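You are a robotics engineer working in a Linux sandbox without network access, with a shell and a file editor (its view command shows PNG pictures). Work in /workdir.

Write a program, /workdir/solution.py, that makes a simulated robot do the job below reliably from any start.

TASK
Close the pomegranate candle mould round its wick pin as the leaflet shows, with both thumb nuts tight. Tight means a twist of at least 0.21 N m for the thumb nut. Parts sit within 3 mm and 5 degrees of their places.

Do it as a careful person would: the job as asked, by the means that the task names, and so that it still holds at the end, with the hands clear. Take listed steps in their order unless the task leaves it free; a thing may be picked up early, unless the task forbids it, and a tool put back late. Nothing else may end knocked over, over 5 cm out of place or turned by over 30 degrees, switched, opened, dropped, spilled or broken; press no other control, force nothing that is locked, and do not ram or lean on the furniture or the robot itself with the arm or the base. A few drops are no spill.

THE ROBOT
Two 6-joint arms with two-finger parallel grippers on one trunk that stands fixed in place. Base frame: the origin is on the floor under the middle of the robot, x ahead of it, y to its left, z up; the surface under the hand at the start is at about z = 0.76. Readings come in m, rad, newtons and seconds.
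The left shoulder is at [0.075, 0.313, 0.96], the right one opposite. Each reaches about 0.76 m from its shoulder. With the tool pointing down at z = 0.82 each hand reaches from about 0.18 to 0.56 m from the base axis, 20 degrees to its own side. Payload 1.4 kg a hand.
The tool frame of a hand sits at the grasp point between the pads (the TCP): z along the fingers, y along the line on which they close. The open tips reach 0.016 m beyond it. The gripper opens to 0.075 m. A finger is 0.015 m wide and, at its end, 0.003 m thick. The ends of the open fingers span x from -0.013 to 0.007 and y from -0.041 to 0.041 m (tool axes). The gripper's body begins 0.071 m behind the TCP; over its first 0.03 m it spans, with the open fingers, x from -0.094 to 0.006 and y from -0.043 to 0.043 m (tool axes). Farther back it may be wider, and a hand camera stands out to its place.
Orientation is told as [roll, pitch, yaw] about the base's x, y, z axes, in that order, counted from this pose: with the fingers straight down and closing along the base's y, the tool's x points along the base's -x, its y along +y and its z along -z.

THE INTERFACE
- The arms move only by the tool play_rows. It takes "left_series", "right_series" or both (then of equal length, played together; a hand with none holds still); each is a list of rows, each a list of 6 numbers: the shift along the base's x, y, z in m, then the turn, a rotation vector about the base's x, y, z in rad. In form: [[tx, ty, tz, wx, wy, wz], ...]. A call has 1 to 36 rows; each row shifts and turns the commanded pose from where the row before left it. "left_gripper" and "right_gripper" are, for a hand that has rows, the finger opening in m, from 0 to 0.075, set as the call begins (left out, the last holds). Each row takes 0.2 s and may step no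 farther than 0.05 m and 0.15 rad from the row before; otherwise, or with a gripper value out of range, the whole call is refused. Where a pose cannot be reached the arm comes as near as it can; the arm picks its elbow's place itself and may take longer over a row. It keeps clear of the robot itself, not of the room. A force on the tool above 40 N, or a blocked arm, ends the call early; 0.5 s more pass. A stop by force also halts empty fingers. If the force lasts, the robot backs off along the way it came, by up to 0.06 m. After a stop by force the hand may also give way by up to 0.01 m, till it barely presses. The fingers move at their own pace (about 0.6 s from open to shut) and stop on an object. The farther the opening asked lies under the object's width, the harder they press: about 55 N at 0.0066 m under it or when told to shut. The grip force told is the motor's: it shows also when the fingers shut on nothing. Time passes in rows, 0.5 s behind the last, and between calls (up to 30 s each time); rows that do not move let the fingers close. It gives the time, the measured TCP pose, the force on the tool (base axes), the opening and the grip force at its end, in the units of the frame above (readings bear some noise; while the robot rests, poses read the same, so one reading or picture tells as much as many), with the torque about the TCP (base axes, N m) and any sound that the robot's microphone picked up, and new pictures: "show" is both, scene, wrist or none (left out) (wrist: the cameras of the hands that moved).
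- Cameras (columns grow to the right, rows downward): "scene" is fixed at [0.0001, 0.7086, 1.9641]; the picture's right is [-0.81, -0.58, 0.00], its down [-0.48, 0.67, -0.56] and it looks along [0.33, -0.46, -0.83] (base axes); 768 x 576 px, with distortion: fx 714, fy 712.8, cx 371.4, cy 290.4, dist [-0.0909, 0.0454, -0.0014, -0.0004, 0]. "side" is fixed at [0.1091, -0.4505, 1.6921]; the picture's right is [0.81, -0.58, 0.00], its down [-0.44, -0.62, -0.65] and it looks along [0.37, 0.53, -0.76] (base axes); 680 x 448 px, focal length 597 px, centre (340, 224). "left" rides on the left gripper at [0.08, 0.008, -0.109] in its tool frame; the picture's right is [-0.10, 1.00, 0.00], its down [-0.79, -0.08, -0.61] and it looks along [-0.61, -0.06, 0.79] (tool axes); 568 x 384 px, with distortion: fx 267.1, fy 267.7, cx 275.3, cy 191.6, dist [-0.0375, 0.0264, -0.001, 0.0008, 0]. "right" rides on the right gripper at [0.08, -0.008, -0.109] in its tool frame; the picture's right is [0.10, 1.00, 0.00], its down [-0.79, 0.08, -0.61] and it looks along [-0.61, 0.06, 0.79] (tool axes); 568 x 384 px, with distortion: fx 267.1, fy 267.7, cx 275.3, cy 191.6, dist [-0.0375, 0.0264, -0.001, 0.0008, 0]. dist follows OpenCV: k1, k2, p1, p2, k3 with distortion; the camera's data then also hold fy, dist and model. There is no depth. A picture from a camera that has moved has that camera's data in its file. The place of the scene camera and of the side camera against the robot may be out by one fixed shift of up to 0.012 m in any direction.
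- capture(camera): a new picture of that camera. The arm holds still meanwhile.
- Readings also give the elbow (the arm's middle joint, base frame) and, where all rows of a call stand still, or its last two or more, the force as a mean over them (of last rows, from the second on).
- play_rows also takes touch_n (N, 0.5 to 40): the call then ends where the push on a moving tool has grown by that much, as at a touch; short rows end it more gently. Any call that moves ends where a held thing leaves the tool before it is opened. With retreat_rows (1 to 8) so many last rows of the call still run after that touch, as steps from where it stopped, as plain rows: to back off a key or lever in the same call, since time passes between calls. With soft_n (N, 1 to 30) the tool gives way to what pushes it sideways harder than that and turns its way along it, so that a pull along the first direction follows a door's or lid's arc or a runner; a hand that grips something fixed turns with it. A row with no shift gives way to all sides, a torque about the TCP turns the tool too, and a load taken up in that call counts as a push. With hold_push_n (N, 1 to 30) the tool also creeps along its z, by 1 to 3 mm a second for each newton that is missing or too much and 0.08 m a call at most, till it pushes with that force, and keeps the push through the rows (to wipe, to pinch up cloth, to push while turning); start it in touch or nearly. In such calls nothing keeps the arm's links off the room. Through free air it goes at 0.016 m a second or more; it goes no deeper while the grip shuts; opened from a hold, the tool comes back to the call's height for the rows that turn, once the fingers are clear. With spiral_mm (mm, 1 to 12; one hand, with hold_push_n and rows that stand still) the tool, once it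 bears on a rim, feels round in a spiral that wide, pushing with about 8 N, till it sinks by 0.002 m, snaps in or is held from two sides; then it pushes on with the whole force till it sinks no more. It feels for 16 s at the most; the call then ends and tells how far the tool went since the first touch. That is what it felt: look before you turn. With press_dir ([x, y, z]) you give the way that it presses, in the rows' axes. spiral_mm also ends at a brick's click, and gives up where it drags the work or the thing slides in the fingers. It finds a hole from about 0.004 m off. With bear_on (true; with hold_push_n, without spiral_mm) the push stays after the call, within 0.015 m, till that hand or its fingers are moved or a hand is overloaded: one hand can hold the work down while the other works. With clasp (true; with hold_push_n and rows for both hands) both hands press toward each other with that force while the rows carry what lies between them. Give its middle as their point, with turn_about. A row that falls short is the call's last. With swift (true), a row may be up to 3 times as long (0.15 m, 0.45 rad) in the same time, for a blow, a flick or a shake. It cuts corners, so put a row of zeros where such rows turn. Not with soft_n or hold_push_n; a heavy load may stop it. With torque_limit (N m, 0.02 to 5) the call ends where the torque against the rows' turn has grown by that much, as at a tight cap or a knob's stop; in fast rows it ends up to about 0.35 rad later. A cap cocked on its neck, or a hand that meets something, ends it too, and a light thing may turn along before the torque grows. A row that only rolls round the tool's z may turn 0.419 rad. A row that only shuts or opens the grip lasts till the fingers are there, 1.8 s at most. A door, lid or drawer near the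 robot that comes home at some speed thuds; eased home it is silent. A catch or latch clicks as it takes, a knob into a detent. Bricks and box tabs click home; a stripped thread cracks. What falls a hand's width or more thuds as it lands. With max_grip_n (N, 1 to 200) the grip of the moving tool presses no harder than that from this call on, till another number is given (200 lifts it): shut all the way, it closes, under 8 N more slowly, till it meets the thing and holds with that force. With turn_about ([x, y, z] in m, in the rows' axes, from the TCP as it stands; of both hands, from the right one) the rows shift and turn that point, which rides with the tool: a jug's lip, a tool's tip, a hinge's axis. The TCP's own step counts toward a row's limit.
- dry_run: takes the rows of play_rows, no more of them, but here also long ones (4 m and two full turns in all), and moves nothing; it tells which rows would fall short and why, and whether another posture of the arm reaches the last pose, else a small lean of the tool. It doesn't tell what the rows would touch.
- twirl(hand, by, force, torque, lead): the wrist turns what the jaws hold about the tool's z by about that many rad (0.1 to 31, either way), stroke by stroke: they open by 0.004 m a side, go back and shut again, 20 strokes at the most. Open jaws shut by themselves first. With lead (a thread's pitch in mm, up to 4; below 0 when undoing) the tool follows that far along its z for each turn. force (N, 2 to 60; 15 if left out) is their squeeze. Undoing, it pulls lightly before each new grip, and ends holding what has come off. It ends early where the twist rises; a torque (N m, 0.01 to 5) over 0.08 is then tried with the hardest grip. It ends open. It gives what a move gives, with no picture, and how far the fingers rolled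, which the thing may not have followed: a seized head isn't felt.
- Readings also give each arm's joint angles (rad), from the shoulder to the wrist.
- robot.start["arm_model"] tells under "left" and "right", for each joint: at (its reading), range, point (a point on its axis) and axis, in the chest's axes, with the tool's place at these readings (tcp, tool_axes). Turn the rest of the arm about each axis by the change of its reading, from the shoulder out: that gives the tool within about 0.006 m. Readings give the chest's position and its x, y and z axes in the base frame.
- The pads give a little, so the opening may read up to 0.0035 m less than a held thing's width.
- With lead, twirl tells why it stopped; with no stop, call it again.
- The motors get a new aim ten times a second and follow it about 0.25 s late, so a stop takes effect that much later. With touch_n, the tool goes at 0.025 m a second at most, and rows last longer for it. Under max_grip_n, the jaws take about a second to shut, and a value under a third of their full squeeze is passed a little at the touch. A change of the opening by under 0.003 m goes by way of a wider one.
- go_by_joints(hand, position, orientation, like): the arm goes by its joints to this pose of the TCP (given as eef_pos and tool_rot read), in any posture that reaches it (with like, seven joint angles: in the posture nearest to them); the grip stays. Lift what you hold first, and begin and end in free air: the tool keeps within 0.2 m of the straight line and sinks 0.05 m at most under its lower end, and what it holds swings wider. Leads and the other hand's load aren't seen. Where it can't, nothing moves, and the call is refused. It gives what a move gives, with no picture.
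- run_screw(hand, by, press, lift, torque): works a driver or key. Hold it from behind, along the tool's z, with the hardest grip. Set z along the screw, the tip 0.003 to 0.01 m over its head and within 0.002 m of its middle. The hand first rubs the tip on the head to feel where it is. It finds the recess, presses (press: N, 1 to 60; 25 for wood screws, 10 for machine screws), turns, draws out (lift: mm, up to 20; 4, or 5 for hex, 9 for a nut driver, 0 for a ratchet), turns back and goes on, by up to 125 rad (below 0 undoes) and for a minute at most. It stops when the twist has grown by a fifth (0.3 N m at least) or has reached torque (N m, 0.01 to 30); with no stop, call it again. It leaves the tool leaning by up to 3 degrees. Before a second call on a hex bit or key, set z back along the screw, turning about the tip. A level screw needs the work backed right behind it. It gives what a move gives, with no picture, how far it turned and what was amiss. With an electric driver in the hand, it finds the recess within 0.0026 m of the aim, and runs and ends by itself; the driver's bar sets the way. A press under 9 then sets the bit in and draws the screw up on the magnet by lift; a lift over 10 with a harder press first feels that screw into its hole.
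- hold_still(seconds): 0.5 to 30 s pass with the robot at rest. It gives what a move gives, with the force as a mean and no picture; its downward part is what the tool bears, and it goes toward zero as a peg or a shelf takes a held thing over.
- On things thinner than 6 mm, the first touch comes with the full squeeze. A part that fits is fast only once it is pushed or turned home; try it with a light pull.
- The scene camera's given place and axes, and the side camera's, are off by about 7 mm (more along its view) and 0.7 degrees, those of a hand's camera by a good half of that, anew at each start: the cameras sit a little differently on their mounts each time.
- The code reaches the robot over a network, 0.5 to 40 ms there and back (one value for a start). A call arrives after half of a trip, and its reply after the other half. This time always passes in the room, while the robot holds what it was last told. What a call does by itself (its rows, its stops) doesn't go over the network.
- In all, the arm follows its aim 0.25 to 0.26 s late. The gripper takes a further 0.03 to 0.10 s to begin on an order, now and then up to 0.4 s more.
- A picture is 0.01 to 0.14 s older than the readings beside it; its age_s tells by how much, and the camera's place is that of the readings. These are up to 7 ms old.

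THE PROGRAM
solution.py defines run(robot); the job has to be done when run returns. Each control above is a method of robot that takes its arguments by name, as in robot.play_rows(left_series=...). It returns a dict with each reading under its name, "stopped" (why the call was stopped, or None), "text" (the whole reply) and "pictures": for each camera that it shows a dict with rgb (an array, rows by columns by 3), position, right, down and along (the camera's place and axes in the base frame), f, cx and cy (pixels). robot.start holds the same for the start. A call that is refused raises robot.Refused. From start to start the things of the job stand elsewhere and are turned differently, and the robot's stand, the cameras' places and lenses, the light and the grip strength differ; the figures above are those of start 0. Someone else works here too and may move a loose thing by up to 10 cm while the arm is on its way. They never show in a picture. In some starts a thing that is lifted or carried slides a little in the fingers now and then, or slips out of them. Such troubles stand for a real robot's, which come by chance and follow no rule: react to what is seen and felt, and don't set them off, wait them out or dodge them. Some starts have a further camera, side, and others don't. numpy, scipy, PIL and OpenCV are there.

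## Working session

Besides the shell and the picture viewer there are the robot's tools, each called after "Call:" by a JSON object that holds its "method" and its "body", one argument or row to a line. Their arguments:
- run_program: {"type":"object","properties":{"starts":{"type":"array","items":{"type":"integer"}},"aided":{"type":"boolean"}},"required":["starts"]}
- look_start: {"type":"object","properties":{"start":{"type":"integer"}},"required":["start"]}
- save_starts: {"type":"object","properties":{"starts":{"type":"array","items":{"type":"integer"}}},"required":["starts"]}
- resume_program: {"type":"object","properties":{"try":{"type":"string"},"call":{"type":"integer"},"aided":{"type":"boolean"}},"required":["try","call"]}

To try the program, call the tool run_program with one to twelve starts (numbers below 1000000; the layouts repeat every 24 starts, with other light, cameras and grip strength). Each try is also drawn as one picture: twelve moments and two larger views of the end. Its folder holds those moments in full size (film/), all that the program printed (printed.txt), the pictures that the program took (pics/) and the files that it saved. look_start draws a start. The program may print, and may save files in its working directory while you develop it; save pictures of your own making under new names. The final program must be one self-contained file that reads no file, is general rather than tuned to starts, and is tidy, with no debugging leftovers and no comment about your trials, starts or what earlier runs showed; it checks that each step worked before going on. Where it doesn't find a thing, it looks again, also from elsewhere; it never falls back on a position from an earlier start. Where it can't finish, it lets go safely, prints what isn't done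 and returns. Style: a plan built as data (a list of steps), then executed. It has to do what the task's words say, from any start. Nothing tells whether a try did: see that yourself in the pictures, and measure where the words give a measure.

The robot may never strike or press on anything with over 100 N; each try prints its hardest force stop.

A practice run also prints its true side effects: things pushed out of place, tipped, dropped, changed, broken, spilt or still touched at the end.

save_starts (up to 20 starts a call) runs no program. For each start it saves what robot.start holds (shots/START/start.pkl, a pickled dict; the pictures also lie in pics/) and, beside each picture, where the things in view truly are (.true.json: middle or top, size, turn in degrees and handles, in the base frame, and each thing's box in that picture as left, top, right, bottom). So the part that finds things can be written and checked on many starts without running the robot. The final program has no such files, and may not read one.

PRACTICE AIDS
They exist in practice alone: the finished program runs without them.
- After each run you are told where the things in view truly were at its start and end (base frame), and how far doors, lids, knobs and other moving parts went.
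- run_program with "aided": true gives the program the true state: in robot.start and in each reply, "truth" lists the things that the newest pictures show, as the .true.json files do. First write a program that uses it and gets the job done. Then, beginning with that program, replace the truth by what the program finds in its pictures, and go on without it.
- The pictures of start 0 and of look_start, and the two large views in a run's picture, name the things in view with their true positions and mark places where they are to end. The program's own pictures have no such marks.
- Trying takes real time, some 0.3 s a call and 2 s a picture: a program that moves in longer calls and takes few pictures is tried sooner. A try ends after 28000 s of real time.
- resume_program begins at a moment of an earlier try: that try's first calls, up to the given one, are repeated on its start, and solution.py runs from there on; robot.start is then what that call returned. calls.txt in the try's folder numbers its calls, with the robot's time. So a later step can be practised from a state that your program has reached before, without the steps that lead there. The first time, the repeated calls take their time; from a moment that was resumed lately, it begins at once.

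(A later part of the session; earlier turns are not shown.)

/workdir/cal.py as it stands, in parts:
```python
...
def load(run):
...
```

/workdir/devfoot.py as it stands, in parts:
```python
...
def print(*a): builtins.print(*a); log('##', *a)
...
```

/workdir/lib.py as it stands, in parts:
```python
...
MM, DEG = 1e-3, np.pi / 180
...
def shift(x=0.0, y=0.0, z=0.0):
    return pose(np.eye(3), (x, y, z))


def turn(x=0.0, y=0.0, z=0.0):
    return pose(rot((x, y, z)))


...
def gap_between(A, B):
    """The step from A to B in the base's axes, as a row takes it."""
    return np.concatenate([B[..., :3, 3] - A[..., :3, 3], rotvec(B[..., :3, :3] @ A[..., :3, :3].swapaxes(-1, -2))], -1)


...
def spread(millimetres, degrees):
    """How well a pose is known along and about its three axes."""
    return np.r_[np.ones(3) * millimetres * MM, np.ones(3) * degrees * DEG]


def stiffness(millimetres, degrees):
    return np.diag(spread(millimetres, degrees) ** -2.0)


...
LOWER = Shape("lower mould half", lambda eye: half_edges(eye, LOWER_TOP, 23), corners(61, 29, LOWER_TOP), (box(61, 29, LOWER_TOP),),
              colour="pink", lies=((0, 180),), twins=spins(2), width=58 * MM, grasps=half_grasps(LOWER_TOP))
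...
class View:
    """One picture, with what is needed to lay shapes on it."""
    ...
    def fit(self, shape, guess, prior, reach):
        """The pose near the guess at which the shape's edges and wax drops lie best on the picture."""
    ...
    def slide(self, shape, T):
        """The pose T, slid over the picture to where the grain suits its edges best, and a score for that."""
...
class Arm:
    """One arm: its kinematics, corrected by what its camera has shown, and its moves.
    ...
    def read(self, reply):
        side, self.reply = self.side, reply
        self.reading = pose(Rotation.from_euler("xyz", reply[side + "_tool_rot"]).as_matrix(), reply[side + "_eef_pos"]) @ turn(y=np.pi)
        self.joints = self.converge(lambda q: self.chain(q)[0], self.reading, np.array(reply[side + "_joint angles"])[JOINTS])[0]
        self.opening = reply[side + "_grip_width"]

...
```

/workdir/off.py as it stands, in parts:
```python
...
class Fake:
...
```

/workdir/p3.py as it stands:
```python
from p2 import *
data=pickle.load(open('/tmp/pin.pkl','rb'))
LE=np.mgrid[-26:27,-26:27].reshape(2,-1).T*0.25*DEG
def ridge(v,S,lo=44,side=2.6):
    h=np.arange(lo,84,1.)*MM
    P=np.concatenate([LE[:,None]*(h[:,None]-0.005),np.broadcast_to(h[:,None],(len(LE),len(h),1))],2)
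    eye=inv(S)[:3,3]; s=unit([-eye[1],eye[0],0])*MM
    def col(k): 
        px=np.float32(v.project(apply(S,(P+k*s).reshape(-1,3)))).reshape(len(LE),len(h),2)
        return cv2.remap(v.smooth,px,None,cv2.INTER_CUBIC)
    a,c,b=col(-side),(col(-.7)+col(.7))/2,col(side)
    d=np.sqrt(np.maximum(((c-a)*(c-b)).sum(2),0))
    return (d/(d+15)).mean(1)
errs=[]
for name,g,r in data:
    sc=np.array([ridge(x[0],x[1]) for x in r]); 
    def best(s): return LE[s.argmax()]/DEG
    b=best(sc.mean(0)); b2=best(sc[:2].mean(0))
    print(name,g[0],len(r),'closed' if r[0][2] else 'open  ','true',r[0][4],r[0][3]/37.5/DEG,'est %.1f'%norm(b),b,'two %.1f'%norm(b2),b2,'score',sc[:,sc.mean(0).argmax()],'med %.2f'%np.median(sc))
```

```bash
cd /workdir; cat > q2.py <<'EOF'
import pickle
from lib import *
from off import Fake
np.set_printoptions(precision=1,suppress=True,linewidth=200)
arm=Arm(Fake(4),'left')
print(arm.lines[:,:3,1]/MM, arm.lines[:,:3,0], arm.zero)
G=shift(.633,.243,.769)@turn(z=-86*DEG); off=shift(.0143,-.0134)
prev=None
for r,p,tr in pickle.load(open('runs/024_start28/out.pkl','rb')):
    v=View(p); arm.read(r); rd=v.camera
    if prev is None:
        d=pickle.load(open(f'runs/023_start28/v072.pkl','rb')); g=inv(d['cam'])@off@G
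    else: g=inv(rd)@prev
    v.hidden=d['hidden']
    f=max([v.fit(LOWER,v.slide(LOWER,g@shift(0,y))[1],stiffness(10,3),7) for y in (-.008,0,.008)],key=lambda f:f.match); f=v.fit(LOWER,f.pose,stiffness(3,3),2)
    prev=rd@f.pose
    true=G@inv(f.pose); T=rd@inv(arm.lens)
    print('%.2f'%f.match,'read',arm.reading[:3,3]/MM,'cam-read',gap_between(arm.reading,T)[:3]/MM,'true-cam',gap_between(T,true@inv(arm.lens))/spread(1,1),'q3',arm.joints[2]/DEG,r['left_joint angles'][3]/DEG)
EOF
python3 q2.py
```

```text
[[  60.1  300.   919.2]
 [  76.8  311.1  960.1]
 [  95.5  323.5 1223.1]
 [ 304.9  462.8 1241.5]
 [ 338.   484.9 1167.7]
 [ 305.1  463.3 1132.2]] [[ 0.   0.  -1. ]
 [-0.6  0.8  0. ]
 [-0.6  0.8  0. ]
 [-0.6  0.8  0. ]
 [ 0.8  0.6  0. ]
 [ 0.  -0.   1. ]] [-0.6  0.1  1.7  1.4  1.6 -0.6]
0.83 read [638.6 222.1 859.8] cam-read [ 0.6  1.  -0.5] true-cam [-21.6   5.8   7.7  -1.5  -1.7   4.2] q3 30.29093955551041 29.62191800826356
0.83 read [626.2 222.7 856.1] cam-read [ 0.4  1.  -0.4] true-cam [-16.    5.8   8.4  -1.5  -1.4   4.2] q3 45.54081563573116 45.60744049241353
0.82 read [611.2 221.7 855.8] cam-read [ 0.3  0.9 -0.6] true-cam [-14.6   6.9   9.6  -1.6  -1.2   4.3] q3 55.32423290279038 55.11853989158519
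0.82 read [594.9 221.7 855.3] cam-read [ 0.2  0.8 -0.5] true-cam [-14.5   7.3   9.6  -1.6  -1.3   4.2] q3 63.69395050745044 63.712906818547545
0.81 read [603.  222.1 859. ] cam-read [ 0.2  1.  -0.5] true-cam [-14.4   5.9  10.2  -1.7  -1.4   4.1] q3 60.584837924167886 60.50434316581494
0.82 read [610.9 221.4 858.2] cam-read [ 0.2  0.6 -0.6] true-cam [-14.5   6.5  10.4  -1.6  -1.3   4.2] q3 56.25410100622832 56.092568143307595
0.84 read [619.8 221.5 859.2] cam-read [ 0.5  1.1 -0.5] true-cam [-15.6   4.9   9.6  -1.7  -1.6   4. ] q3 50.49280972852191 50.191102853460116
0.84 read [629.2 221.1 858.8] cam-read [ 0.2  1.1 -0.8] true-cam [-16.3   4.7   9.5  -1.6  -1.6   4. ] q3 43.15127928240242 43.20101775286407
0.82 read [635.9 221.1 859. ] cam-read [ 0.3  0.9 -0.4] true-cam [-18.1   4.5   8.7  -1.6  -1.7   4. ] q3 36.272892531000466 36.21093265226803
0.83 read [640.  221.7 853.1] cam-read [ 0.2  0.8 -0.3] true-cam [-24.2   4.7   6.   -1.4  -1.4   4. ] q3 26.27989203810486 26.413354355530952
0.82 read [648.4 221.2 858.5] cam-read [ 0.4  0.8 -0.6] true-cam [-14.7   4.7  10.   -1.5  -1.6   4. ] q3 16.898678124000593 16.386592940741544
0.82 read [644.7 221.2 853.2] cam-read [ 0.2  0.7 -0.3] true-cam [-20.2   5.6   6.8  -1.6  -1.4   3.9] q3 16.424517067408125 16.78766339733312
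```

```bash
cd /workdir; cat > solution.py <<'EOF'
import pickle, numpy as np
def run(robot):
    out=[]
    def note(r):
        p=robot.capture(camera='left')
        out.append((dict((k,v) for k,v in r.items() if k!='pictures'),p['pictures']['left'],p.get('truth')))
    for dx in (0,.005,-.015):
        robot.play_rows(left_series=[[dx/4,0,0,0,0,0]]*4)
        for i in range(6): note(robot.play_rows(left_series=[[0]*6]*(1+i%3)))
    pickle.dump(out,open('out.pkl','wb'))
EOF
sed -i 's/024_start28/025_start28/; s/,.q3.,arm.joints.*$/,"t",r["time"],"q",np.array(r["left_joint angles"])\/DEG,r["left_wrist_force"],"%.2f"%p["age_s"])/' q2.py
```

```text
(no output)
```

Call:
{"method": "resume_program", "body": {
  "try": "023_start28",
  "call": 71,
  "aided": true
}}

```text
start 28: the program ran to its end; ended at 151 s after 39 calls; force stops 0; side effects: none; picture: runs/025_start28/film.png
truly, at the start (base frame, m): mould clamp plate middle [0.451, 0.046, 0.803], turned -101.0 degrees; lower mould half middle [0.633, 0.243, 0.786], turned -86.0 degrees; wick pin middle [0.569, 0.276, 0.815], turned -91.0 degrees; upper mould half middle [0.641, -0.263, 0.784], turned -8.0 degrees; thumb nut middle [0.536, -0.359, 0.769], turned 51.0 degrees; thumb nut middle [0.517, -0.13, 0.778], turned -111.0 degrees; craft stick middle [0.47, 0.485, 0.761], turned -92.0 degrees; upper mould board middle [0.516, -0.223, 0.764], turned -90.0 degrees; craft stick middle [0.483, 0.474, 0.761], turned -92.0 degrees; craft stick middle [0.497, 0.491, 0.761], turned -90.0 degrees; craft stick middle [0.512, 0.469, 0.761], turned -88.0 degrees; craft stick middle [0.537, 0.497, 0.761], turned -81.0 degrees; lower mould board middle [0.508, 0.276, 0.775], turned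 -91.0 degrees; craft stick middle [0.582, 0.465, 0.761], turned -66.0 degrees; kitchen scale middle [0.25, 0.83, 0.769], turned -90.0 degrees
truly, at the end (base frame, m): mould clamp plate middle [0.451, 0.046, 0.803], turned -101.0 degrees; lower mould half middle [0.633, 0.243, 0.786], turned -86.0 degrees; wick pin middle [0.569, 0.276, 0.815], turned -91.0 degrees; upper mould half middle [0.641, -0.263, 0.784], turned -8.0 degrees; thumb nut middle [0.536, -0.359, 0.769], turned 51.0 degrees; thumb nut middle [0.517, -0.13, 0.778], turned -111.0 degrees; lower mould board middle [0.508, 0.276, 0.775], turned -91.0 degrees; mould leaflet middle [0.798, 0.086, 0.893], turned -88.0 degrees; craft stick middle [0.582, 0.465, 0.761], turned -66.0 degrees; craft stick middle [0.512, 0.469, 0.761], turned -88.0 degrees; craft stick middle [0.537, 0.497, 0.761], turned -81.0 degrees; craft stick middle [0.483, 0.474, 0.761], turned -92.0 degrees; steel wax pitcher middle [0.727, 0.506, 0.808], turned 10.0 degrees; craft stick middle [0.497, 0.491, 0.761], turned -90.0 degrees; sponge middle [0.225, -0.63, 0.776]; craft stick middle [0.47, 0.485, 0.761], turned -92.0 degrees
```

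```bash
cd /workdir; python3 q2.py | tail -18
```

```text
0.83 read [638.6 222.1 859.7] cam-read [ 0.6  0.9 -0.6] true-cam [-21.5   6.    7.9  -1.5  -1.6   4.2] t 132.2 q [  4.4  67.3   0.   29.6  64.2  64.3 -76.7] [0.3, 0.7, 0.8] 0.03
0.82 read [638.6 222.1 859.7] cam-read [ 0.5  0.9 -0.6] true-cam [-21.5   5.9   7.8  -1.5  -1.7   4.2] t 133.2 q [  4.4  67.3   0.   29.6  64.2  64.3 -76.7] [-0.3, 0.0, 0.0] 0.02
0.82 read [638.6 222.1 859.6] cam-read [ 0.5  0.9 -0.6] true-cam [-21.6   5.9   7.8  -1.5  -1.7   4.2] t 134.3 q [  4.4  67.3   0.   29.6  64.2  64.3 -76.7] [0.1, 0.4, 0.4] 0.04
0.83 read [638.6 222.1 859.6] cam-read [ 0.5  0.9 -0.6] true-cam [-21.6   5.9   7.7  -1.5  -1.7   4.2] t 135.1 q [  4.4  67.3   0.   29.6  64.2  64.3 -76.7] [1.0, 0.1, 0.9] 0.03
0.83 read [638.6 222.1 859.5] cam-read [ 0.5  0.9 -0.6] true-cam [-21.6   5.9   7.8  -1.5  -1.7   4.2] t 136.0 q [  4.4  67.3   0.   29.6  64.2  64.2 -76.7] [-1.1, 0.2, 0.5] 0.04
0.82 read [638.6 222.1 859.5] cam-read [ 0.5  0.9 -0.6] true-cam [-21.5   5.9   7.8  -1.5  -1.7   4.2] t 137.2 q [  4.4  67.3   0.   29.6  64.2  64.2 -76.7] [-0.8, 0.0, 0.5] 0.03
0.83 read [643.3 221.8 855.7] cam-read [ 0.4  0.8 -0.7] true-cam [-22.2   6.   15.2  -1.7  -3.3   4.2] t 139.2 q [  4.4  72.    0.   21.   68.2  64.3 -76.7] [3.4, -0.4, -1.1] 0.02
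0.83 read [642.6 221.8 854.1] cam-read [-0.   0.8 -0.5] true-cam [-29.9   6.8   4.7  -1.5  -1.3   4.1] t 140.2 q [  4.4  72.    0.   21.3  68.1  64.3 -76.7] [3.2, -0.6, -0.8] 0.04
0.83 read [642.5 221.8 854.1] cam-read [ 0.1  0.8 -0.5] true-cam [-29.9   6.8   4.8  -1.5  -1.3   4.1] t 141.3 q [  4.4  72.    0.   21.3  68.1  64.3 -76.7] [3.2, 0.2, -0.9] 0.03
0.83 read [642.5 221.8 854.1] cam-read [ 0.1  0.8 -0.5] true-cam [-29.9   6.7   4.8  -1.5  -1.3   4.1] t 142.1 q [  4.4  72.    0.   21.3  68.1  64.3 -76.7] [3.1, -0.7, -0.5] 0.01
0.83 read [642.5 221.8 854.2] cam-read [ 0.1  0.8 -0.5] true-cam [-29.9   6.8   4.7  -1.5  -1.3   4.1] t 143.0 q [  4.4  72.    0.   21.4  68.1  64.2 -76.7] [2.6, -1.1, -1.1] 0.03
0.83 read [642.5 221.8 854.2] cam-read [ 0.1  0.8 -0.5] true-cam [-29.9   6.8   4.8  -1.5  -1.3   4.1] t 144.2 q [  4.4  72.    0.   21.4  68.1  64.2 -76.7] [2.7, -0.2, 0.5] 0.01
0.27 read [631.5 221.9 857.6] cam-read [ 0.1  1.  -0.5] true-cam [-29.8   4.   23.7  -1.6  -7.5   8.9] t 146.4 q [  4.5  61.    0.   42.5  56.7  64.5 -76.8] [-6.2, -0.6, -0.2] 0.03
0.81 read [630.8 221.9 857.7] cam-read [ 0.2  1.  -0.7] true-cam [-32.8   8.3 -10.9  -1.3   2.    4.3] t 147.4 q [  4.5  61.    0.   42.5  56.9  64.5 -76.8] [-6.8, -0.1, -0.4] 0.02
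0.55 read [631.9 221.9 859.3] cam-read [ 0.4  0.6 -0.6] true-cam [-11.7   4.4   4.3  -4.8   1.9   4.6] t 148.5 q [  4.5  61.    0.   42.1  56.9  64.5 -76.8] [-6.5, 0.0, 0.2] 0.03
0.83 read [631.9 221.9 859.3] cam-read [ 0.5  0.5 -0.6] true-cam [-16.6   7.2   9.5  -1.6  -1.7   4.2] t 149.3 q [  4.5  61.    0.   42.1  56.9  64.5 -76.8] [-6.3, 0.3, -0.2] 0.04
0.83 read [632.  221.9 859.3] cam-read [ 0.4  0.5 -0.6] true-cam [-16.6   7.2   9.5  -1.7  -1.7   4.2] t 150.2 q [  4.5  61.    0.   42.1  56.9  64.5 -76.8] [-6.3, 0.2, -0.1] 0.03
0.83 read [632.  221.9 859.3] cam-read [ 0.5  0.5 -0.6] true-cam [-16.5   7.1   9.5  -1.6  -1.7   4.2] t 151.4 q [  4.5  61.    0.   42.1  56.9  64.5 -76.8] [-6.2, -0.2, -0.3] 0.01
```

```bash
cd /workdir
awk '/STEP start the second/{f=1} f' runs/023_start9/log.txt | cut -c1-150 | head -44; echo ------; awk '/STEP start the second/{f=1} f' runs/023_start23/log.txt | cut -c1-150 | head -60; echo -----; grep -B14 "can't reach" runs/023_start21/log.txt | cut -c1-150
```

```text
[254] == STEP start the second thumb nut 491s
[254]  lies_at thumb nut True
[254]  lies_at thumb nut False
[254]  lies_at thumb nut False
[254]  lies_at thumb nut False
[254]  lies_at thumb nut False
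[254]  grasp thumb nut right lean25 [-3.1 -2.6 21.6] (0, 0.045) 1.5s
[257]  look r [ 586.9 -311.8  848.5]
[257]     thumb nut m0.79 s1.00 [ -1.1   1.3   1.7   0.8  -0.4 -14.3] sur1.2 err[ 4.   5.8 -0.2] tilt 1.9/0
[258]   line z819.7 T lag[ 0.2  0.3 -1.7  0.2  0.1  0.7] F[-1.7  0.4  0.5] Tz-0.02 w44.4
[260]  look r [ 584.9 -310.8  819.7]
[260]     thumb nut m0.80 s1.00 [-0.4 -0.4 -0.3  0.7 -0.7 11.9] sur1.7 err[ 2.8  6.7 -0.5] tilt 1.6/0
[261]   line z800.3 T lag[-0.6  0.  -0.9 -0.1 -0.1 -0.8] F[ 4.   0.1 -0.7] Tz-0.06 w44.4
[264]  look r [ 582.3 -310.   799.2]
[264]     thumb nut m0.78 s1.00 [ 0.3 -0.8  1.   1.1 -0.8  4.1] sur2.4 err[ 2.3  5.1 -0.1] tilt 1.3/0
[265]   line z791.3 T lag[ 0.1 -1.   2.8 -0.1  0.2  0. ] F[-5.1  0.7  0. ] Tz-0.02 w44.4
[267]   line z782.1 T lag[ 1.4  0.3  0.5  0.  -0.2  0.2] F[-1.2  0.9  1.2] Tz-0.03 w44.4
[269]   line z802.4  lag[ 1.2  1.  -4.2  0.1 -0.   0.3] F[-0.7 -0.4 -2. ] Tz0.01 w26.9
[272]  look r [ 584.5 -311.5  894.6]
[272]     held m0.79 [ 0.5 -0.   0.  -0.2 -0.9  0.1] w26.9 err[2.  5.3 0.1] tilt 1.2/0
[275]  look r [391.8 105.6 895.5]
[275]     held m0.79 [ 0.4 -0.   0.2 -0.2 -0.9  0.1] w26.9 err[-0.8  3.2  1.9] tilt 0.3/1
[275]     clamp pla m0.79 s0.33 [ 1.5  0.2  2.3 -0.3 -0.6  0.4] sur2.4 err[-0.5  5.2 -0.5] tilt 0.0/0
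[275]     upper mou m0.70 s0.59 [ 0.3  0.3 -0.8  0.5  0.1 -0.6] sur2.1 err[-0.2  5.2  0.2] tilt 0.1/0
[276] ## To start the second thumb nut: the right hand can't reach there.
[276]  lies_at thumb nut True
[276]  lies_at thumb nut False
[276]  lies_at thumb nut False
[276]  lies_at thumb nut False
[276]  lies_at thumb nut False
[279]  look r [391.  104.4 893.3]
[279]     held m0.77 [ 0.4 -0.   0.2 -0.2 -0.8  0.1] w26.9 err[-2.6  5.1  1.7] tilt 0.3/2
[279]     clamp pla m0.77 s0.35 [-1.3 -1.4  2.5 -0.1 -0.3  0.4] sur2.3 err[-0.6  8.3 -0.5] tilt 0.0/0
[279]     upper mou m0.72 s0.65 [ 1.  -0.9  0.4  0.4  0.1 -1.2] sur2.2 err[-0.7  7.5  0.1] tilt 0.2/0
[279] ## To start the second thumb nut: the right hand can't reach there.
[279]  lies_at thumb nut True
[279]  lies_at thumb nut False
[279]  lies_at thumb nut False
[279]  lies_at thumb nut False
[279]  lies_at thumb nut False
[282]  look r [391.3 107.8 895. ]
[282]     held m0.79 [ 0.4 -0.   0.2 -0.2 -0.9  0.1] w26.9 err[-2.2  5.6  1.4] tilt 0.5/1
[282]     clamp pla m0.78 s0.33 [ 0.3 -0.   0.8 -0.3 -0.2  0.6] sur1.6 err[-0.9  7.5 -0.5] tilt 0.0/0
[282]     upper mou m0.73 s0.58 [-0.1  0.4 -0.8  0.4  0.1 -0.2] sur1.5 err[-0.6  7.3 -0.1] tilt 0.2/0
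------
[278] == STEP start the second thumb nut 510s
[278]  lies_at thumb nut True
[278]  lies_at thumb nut False
[278]  lies_at thumb nut False
[278]  lies_at thumb nut False
[278]  lies_at thumb nut False
[278]  grasp thumb nut right lean45 [-5.1 -4.3 19.7] (0, 0.045) 1.0s
[282]  look r [635.3 -98.6 848.4]
[282]     thumb nut m0.79 s1.00 [ -0.2  -0.6   0.5   0.5  -1.  -16.4] sur1.3 err[ 8.7  9.8 -4.8] tilt 0.2/0
[283]   line z824.7 T lag[-1.   0.8  0.7  0.3 -0.2  0.5] F[ 0.3 -0.1  1.4] Tz0.05 w45.1
[285]  look r [632.  -97.  824.6]
[285]     thumb nut m0.78 s1.00 [-1.1  1.5  0.3  0.2 -0.7 -2.8] sur3.3 err[ 8.5 11.3 -4.9] tilt 0.4/0
[286]   line z803.4 T lag[ 0.7 -0.1 -0.3  0.3  0.2 -0.2] F[-2.5  0.   0.9] Tz0.02 w45.1
[288]  look r [633.3 -96.3 803.3]
[288]     thumb nut m0.72 s1.00 [-0.7  0.3  0.3  1.6 -0.8 -6.8] sur2.5 err[ 8.  11.3 -4.9] tilt 1.0/0
[289]   line z791.2 T lag[-0.1 -0.1  0.5 -0.2 -0.2  0.3] F[0.6 0.1 1.5] Tz0.00 w45.1
[291]   line z783.1 T lag[-1.1 -0.7 -0.6 -0.2 -0.1  0. ] F[-2.2 -0.4  1.3] Tz-0.01 w45.1
[293]   line z803.5  lag[-1.6 -0.7 -5.3 -0.3  0.3 -0.4] F[ 0.2 -0.1 -1.8] Tz0.01 w26.7
[296]  look r [630.9 -96.5 891.7]
[296]     held m0.65 [-0.3 -0.3  0.2  0.1 -1.4 -0. ] w26.7 err[ 7.4 11.1 -3.4] tilt 1.9/1
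[299]  look r [383.1 199.2 894.2]
[299]     held m0.56 [-0.3 -0.2  0.3  0.1 -0.3  0. ] w26.7 err[6.1 8.2 0.8] tilt 1.1/3
[299]     clamp pla m0.54 s0.26 [-1.2 -0.3 -0.8  0.2  0.1 -0.5] sur1.1 err[ 7.3  9.6 -0.5] tilt 0.0/0
[299]     upper mou m0.68 s0.51 [ 0.1  0.   0.1 -0.4  0.3 -1.2] sur3.1 err[ 7.3  8.8 -0.1] tilt 0.4/0
[302]   line z882.6 T lag[-2.1 -1.3  0.3 -0.4  0.2  0. ] F[-0.3 -0.4  0.4] Tz-0.02 w26.7
[304]  look r [438.7 182.  882.5]
[304]     held m0.67 [-0.7 -0.1  0.9 -0.1 -1.3  0.1] w26.7 err[ 4.  10.8  0. ] tilt 0.7/2
[304]     clamp pla m0.57 s0.28 [ 0.4 -1.8  1.   0.1 -0.6  0.3] sur3.3 err[ 7.3  9.5 -0.6] tilt 0.0/0
[304]     upper mou m0.61 s0.69 [-1.3 -1.8 -1.4 -0.   0.1 -1.4] sur5.6 err[ 7.2  8.8 -0.1] tilt 0.5/0
[305]   line z872.7 T lag[-0.1  1.3 -0.8  0.4  0.   0.6] F[-2.8 -3.1 -0.2] Tz0.04 w26.7
[307]   line z868.2 T lag[ 0.1  0.4  0.7  0.2 -0.   0.3] F[ 0.3 -1.   0. ] Tz0.03 w26.7
[308]   line z863.0  lag[-0.3 -0.2  3.5  0.3 -0.   0.1] F[ 0.6 -0.7  6.8] Tz-0.01 w26.6
[308]  touch [0. 0.] [-0.3  0.1  5.6] entry 7
[309]   line z863.2  lag[-1.4 -2.9  3.7 -0.7  0.2 -0.1] F[-3.6 -4.9  5.3] Tz0.02 w26.5
[310]   line z865.1  lag[-1.3 -3.6 -2.1 -0.9  0.4 -0.4] F[-0.5  0.3  0.4] Tz0.01 w26.5
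[311] ## To start the second thumb nut: the right hand can't reach there.
[312]  lies_at thumb nut True
[312]  lies_at thumb nut False
[312]  lies_at thumb nut False
[312]  lies_at thumb nut False
[312]  lies_at thumb nut False
[315]  look r [375.5 179.3 871.9]
[315]     held m0.64 [0. 0. 0. 0. 0. 0.] w25.8 err[ 7.2 10.   5.2] tilt 2.9/0
[315]     MISS clamp pla m0.12 s0.41 sur2.3
[315]     MISS upper mou m0.06 s0.78 sur2.2
[318]  look r [499.4 164.  890.7]
[318]     held m0.64 [-0.7 -0.   0.9  0.1 -2.7 -0. ] w25.7 err[6.4 9.6 0.4] tilt 10.7/10
[318]     MISS clamp pla m0.10 s0.29 sur3.4
[318]     MISS upper mou m0.10 s0.72 sur3.1
[318] ## To start the second thumb nut: the mould isn't where it was.
[322]  look l [421.6  22.  892.3]
[322]     spot_plate False
[325]  look l [415.  154.5 890.7]
[325]     clamp pla m0.84 s0.80 [-0.1  0.  -0.3 -0.1 -0.3  0. ] sur0.8 err[ 6.7  9.4 -0.5] tilt 0.0/0
[325]     spot_plate True
[325]  lies_at thumb nut True
[325]  lies_at thumb nut False
[325]  lies_at thumb nut False
[325]  lies_at thumb nut False
[325]  lies_at thumb nut False
-----
[108]   line z804.3  lag[-0.2 -0.4  3.5  0.   0.1  0. ] F[-1.9  1.5  1.8] Tz-0.04 w57.8
[114]  look l [467.  103.7 894.7]
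[114]     clamp pla m0.71 s1.00 [-0.6  0.8 -0.9  0.2  0.3  0.3] sur1.6 err[ 3.  -1.8 -0.5] tilt 0.0/0
[114]     lower mou m0.83 s1.00 [ 0.2  0.4  0.   0.7  0.2 -0.2] sur0.8 err[ 3.1 -1.   0.2] tilt 0.6/0
[117]  look l [464.3  97.8 894. ]
[117]     clamp pla m0.71 s0.84 [ 1.4 -0.9 -0.7 -0.3  0.1 -0.2] sur2.2 err[ 3.3 -2.1 -0.5] tilt 0.0/0
[117]     lower mou m0.80 s0.98 [ 0.5  0.1  0.2  0.3 -0.8 -0.3] sur1.2 err[ 3.3 -1.3  0.5] tilt 0.6/0
[117]  confirm lower mould half True (array([ 0.3,  0.1, 14.5]), 'tilt0.7')
[117] == STEP stand the wick pin in the lower half 264s
[117]  lies_at wick pin False
[117]  grasp wick pin left lean20 [ 0.  0. 55.] (0, 0.02) 1.6s
[120]  look l [594.3 321.8 893.5]
[120]     pin holde m0.80 s1.00 [-0.3 -0.3  0.3  0.1  0.   0.1] sur0.2 err[ 2.7 -3.2 -2.8] tilt 0.8/1
[120]     wick pin m0.63 s1.00 [ 1.3  0.7  2.7 -0.2  1.8  0.2] sur1.7 err[ 6.1 -2.5 -2.6] tilt 3.8/1
[120] ## To stand the wick pin in the lower half: the left hand can't reach there.
```

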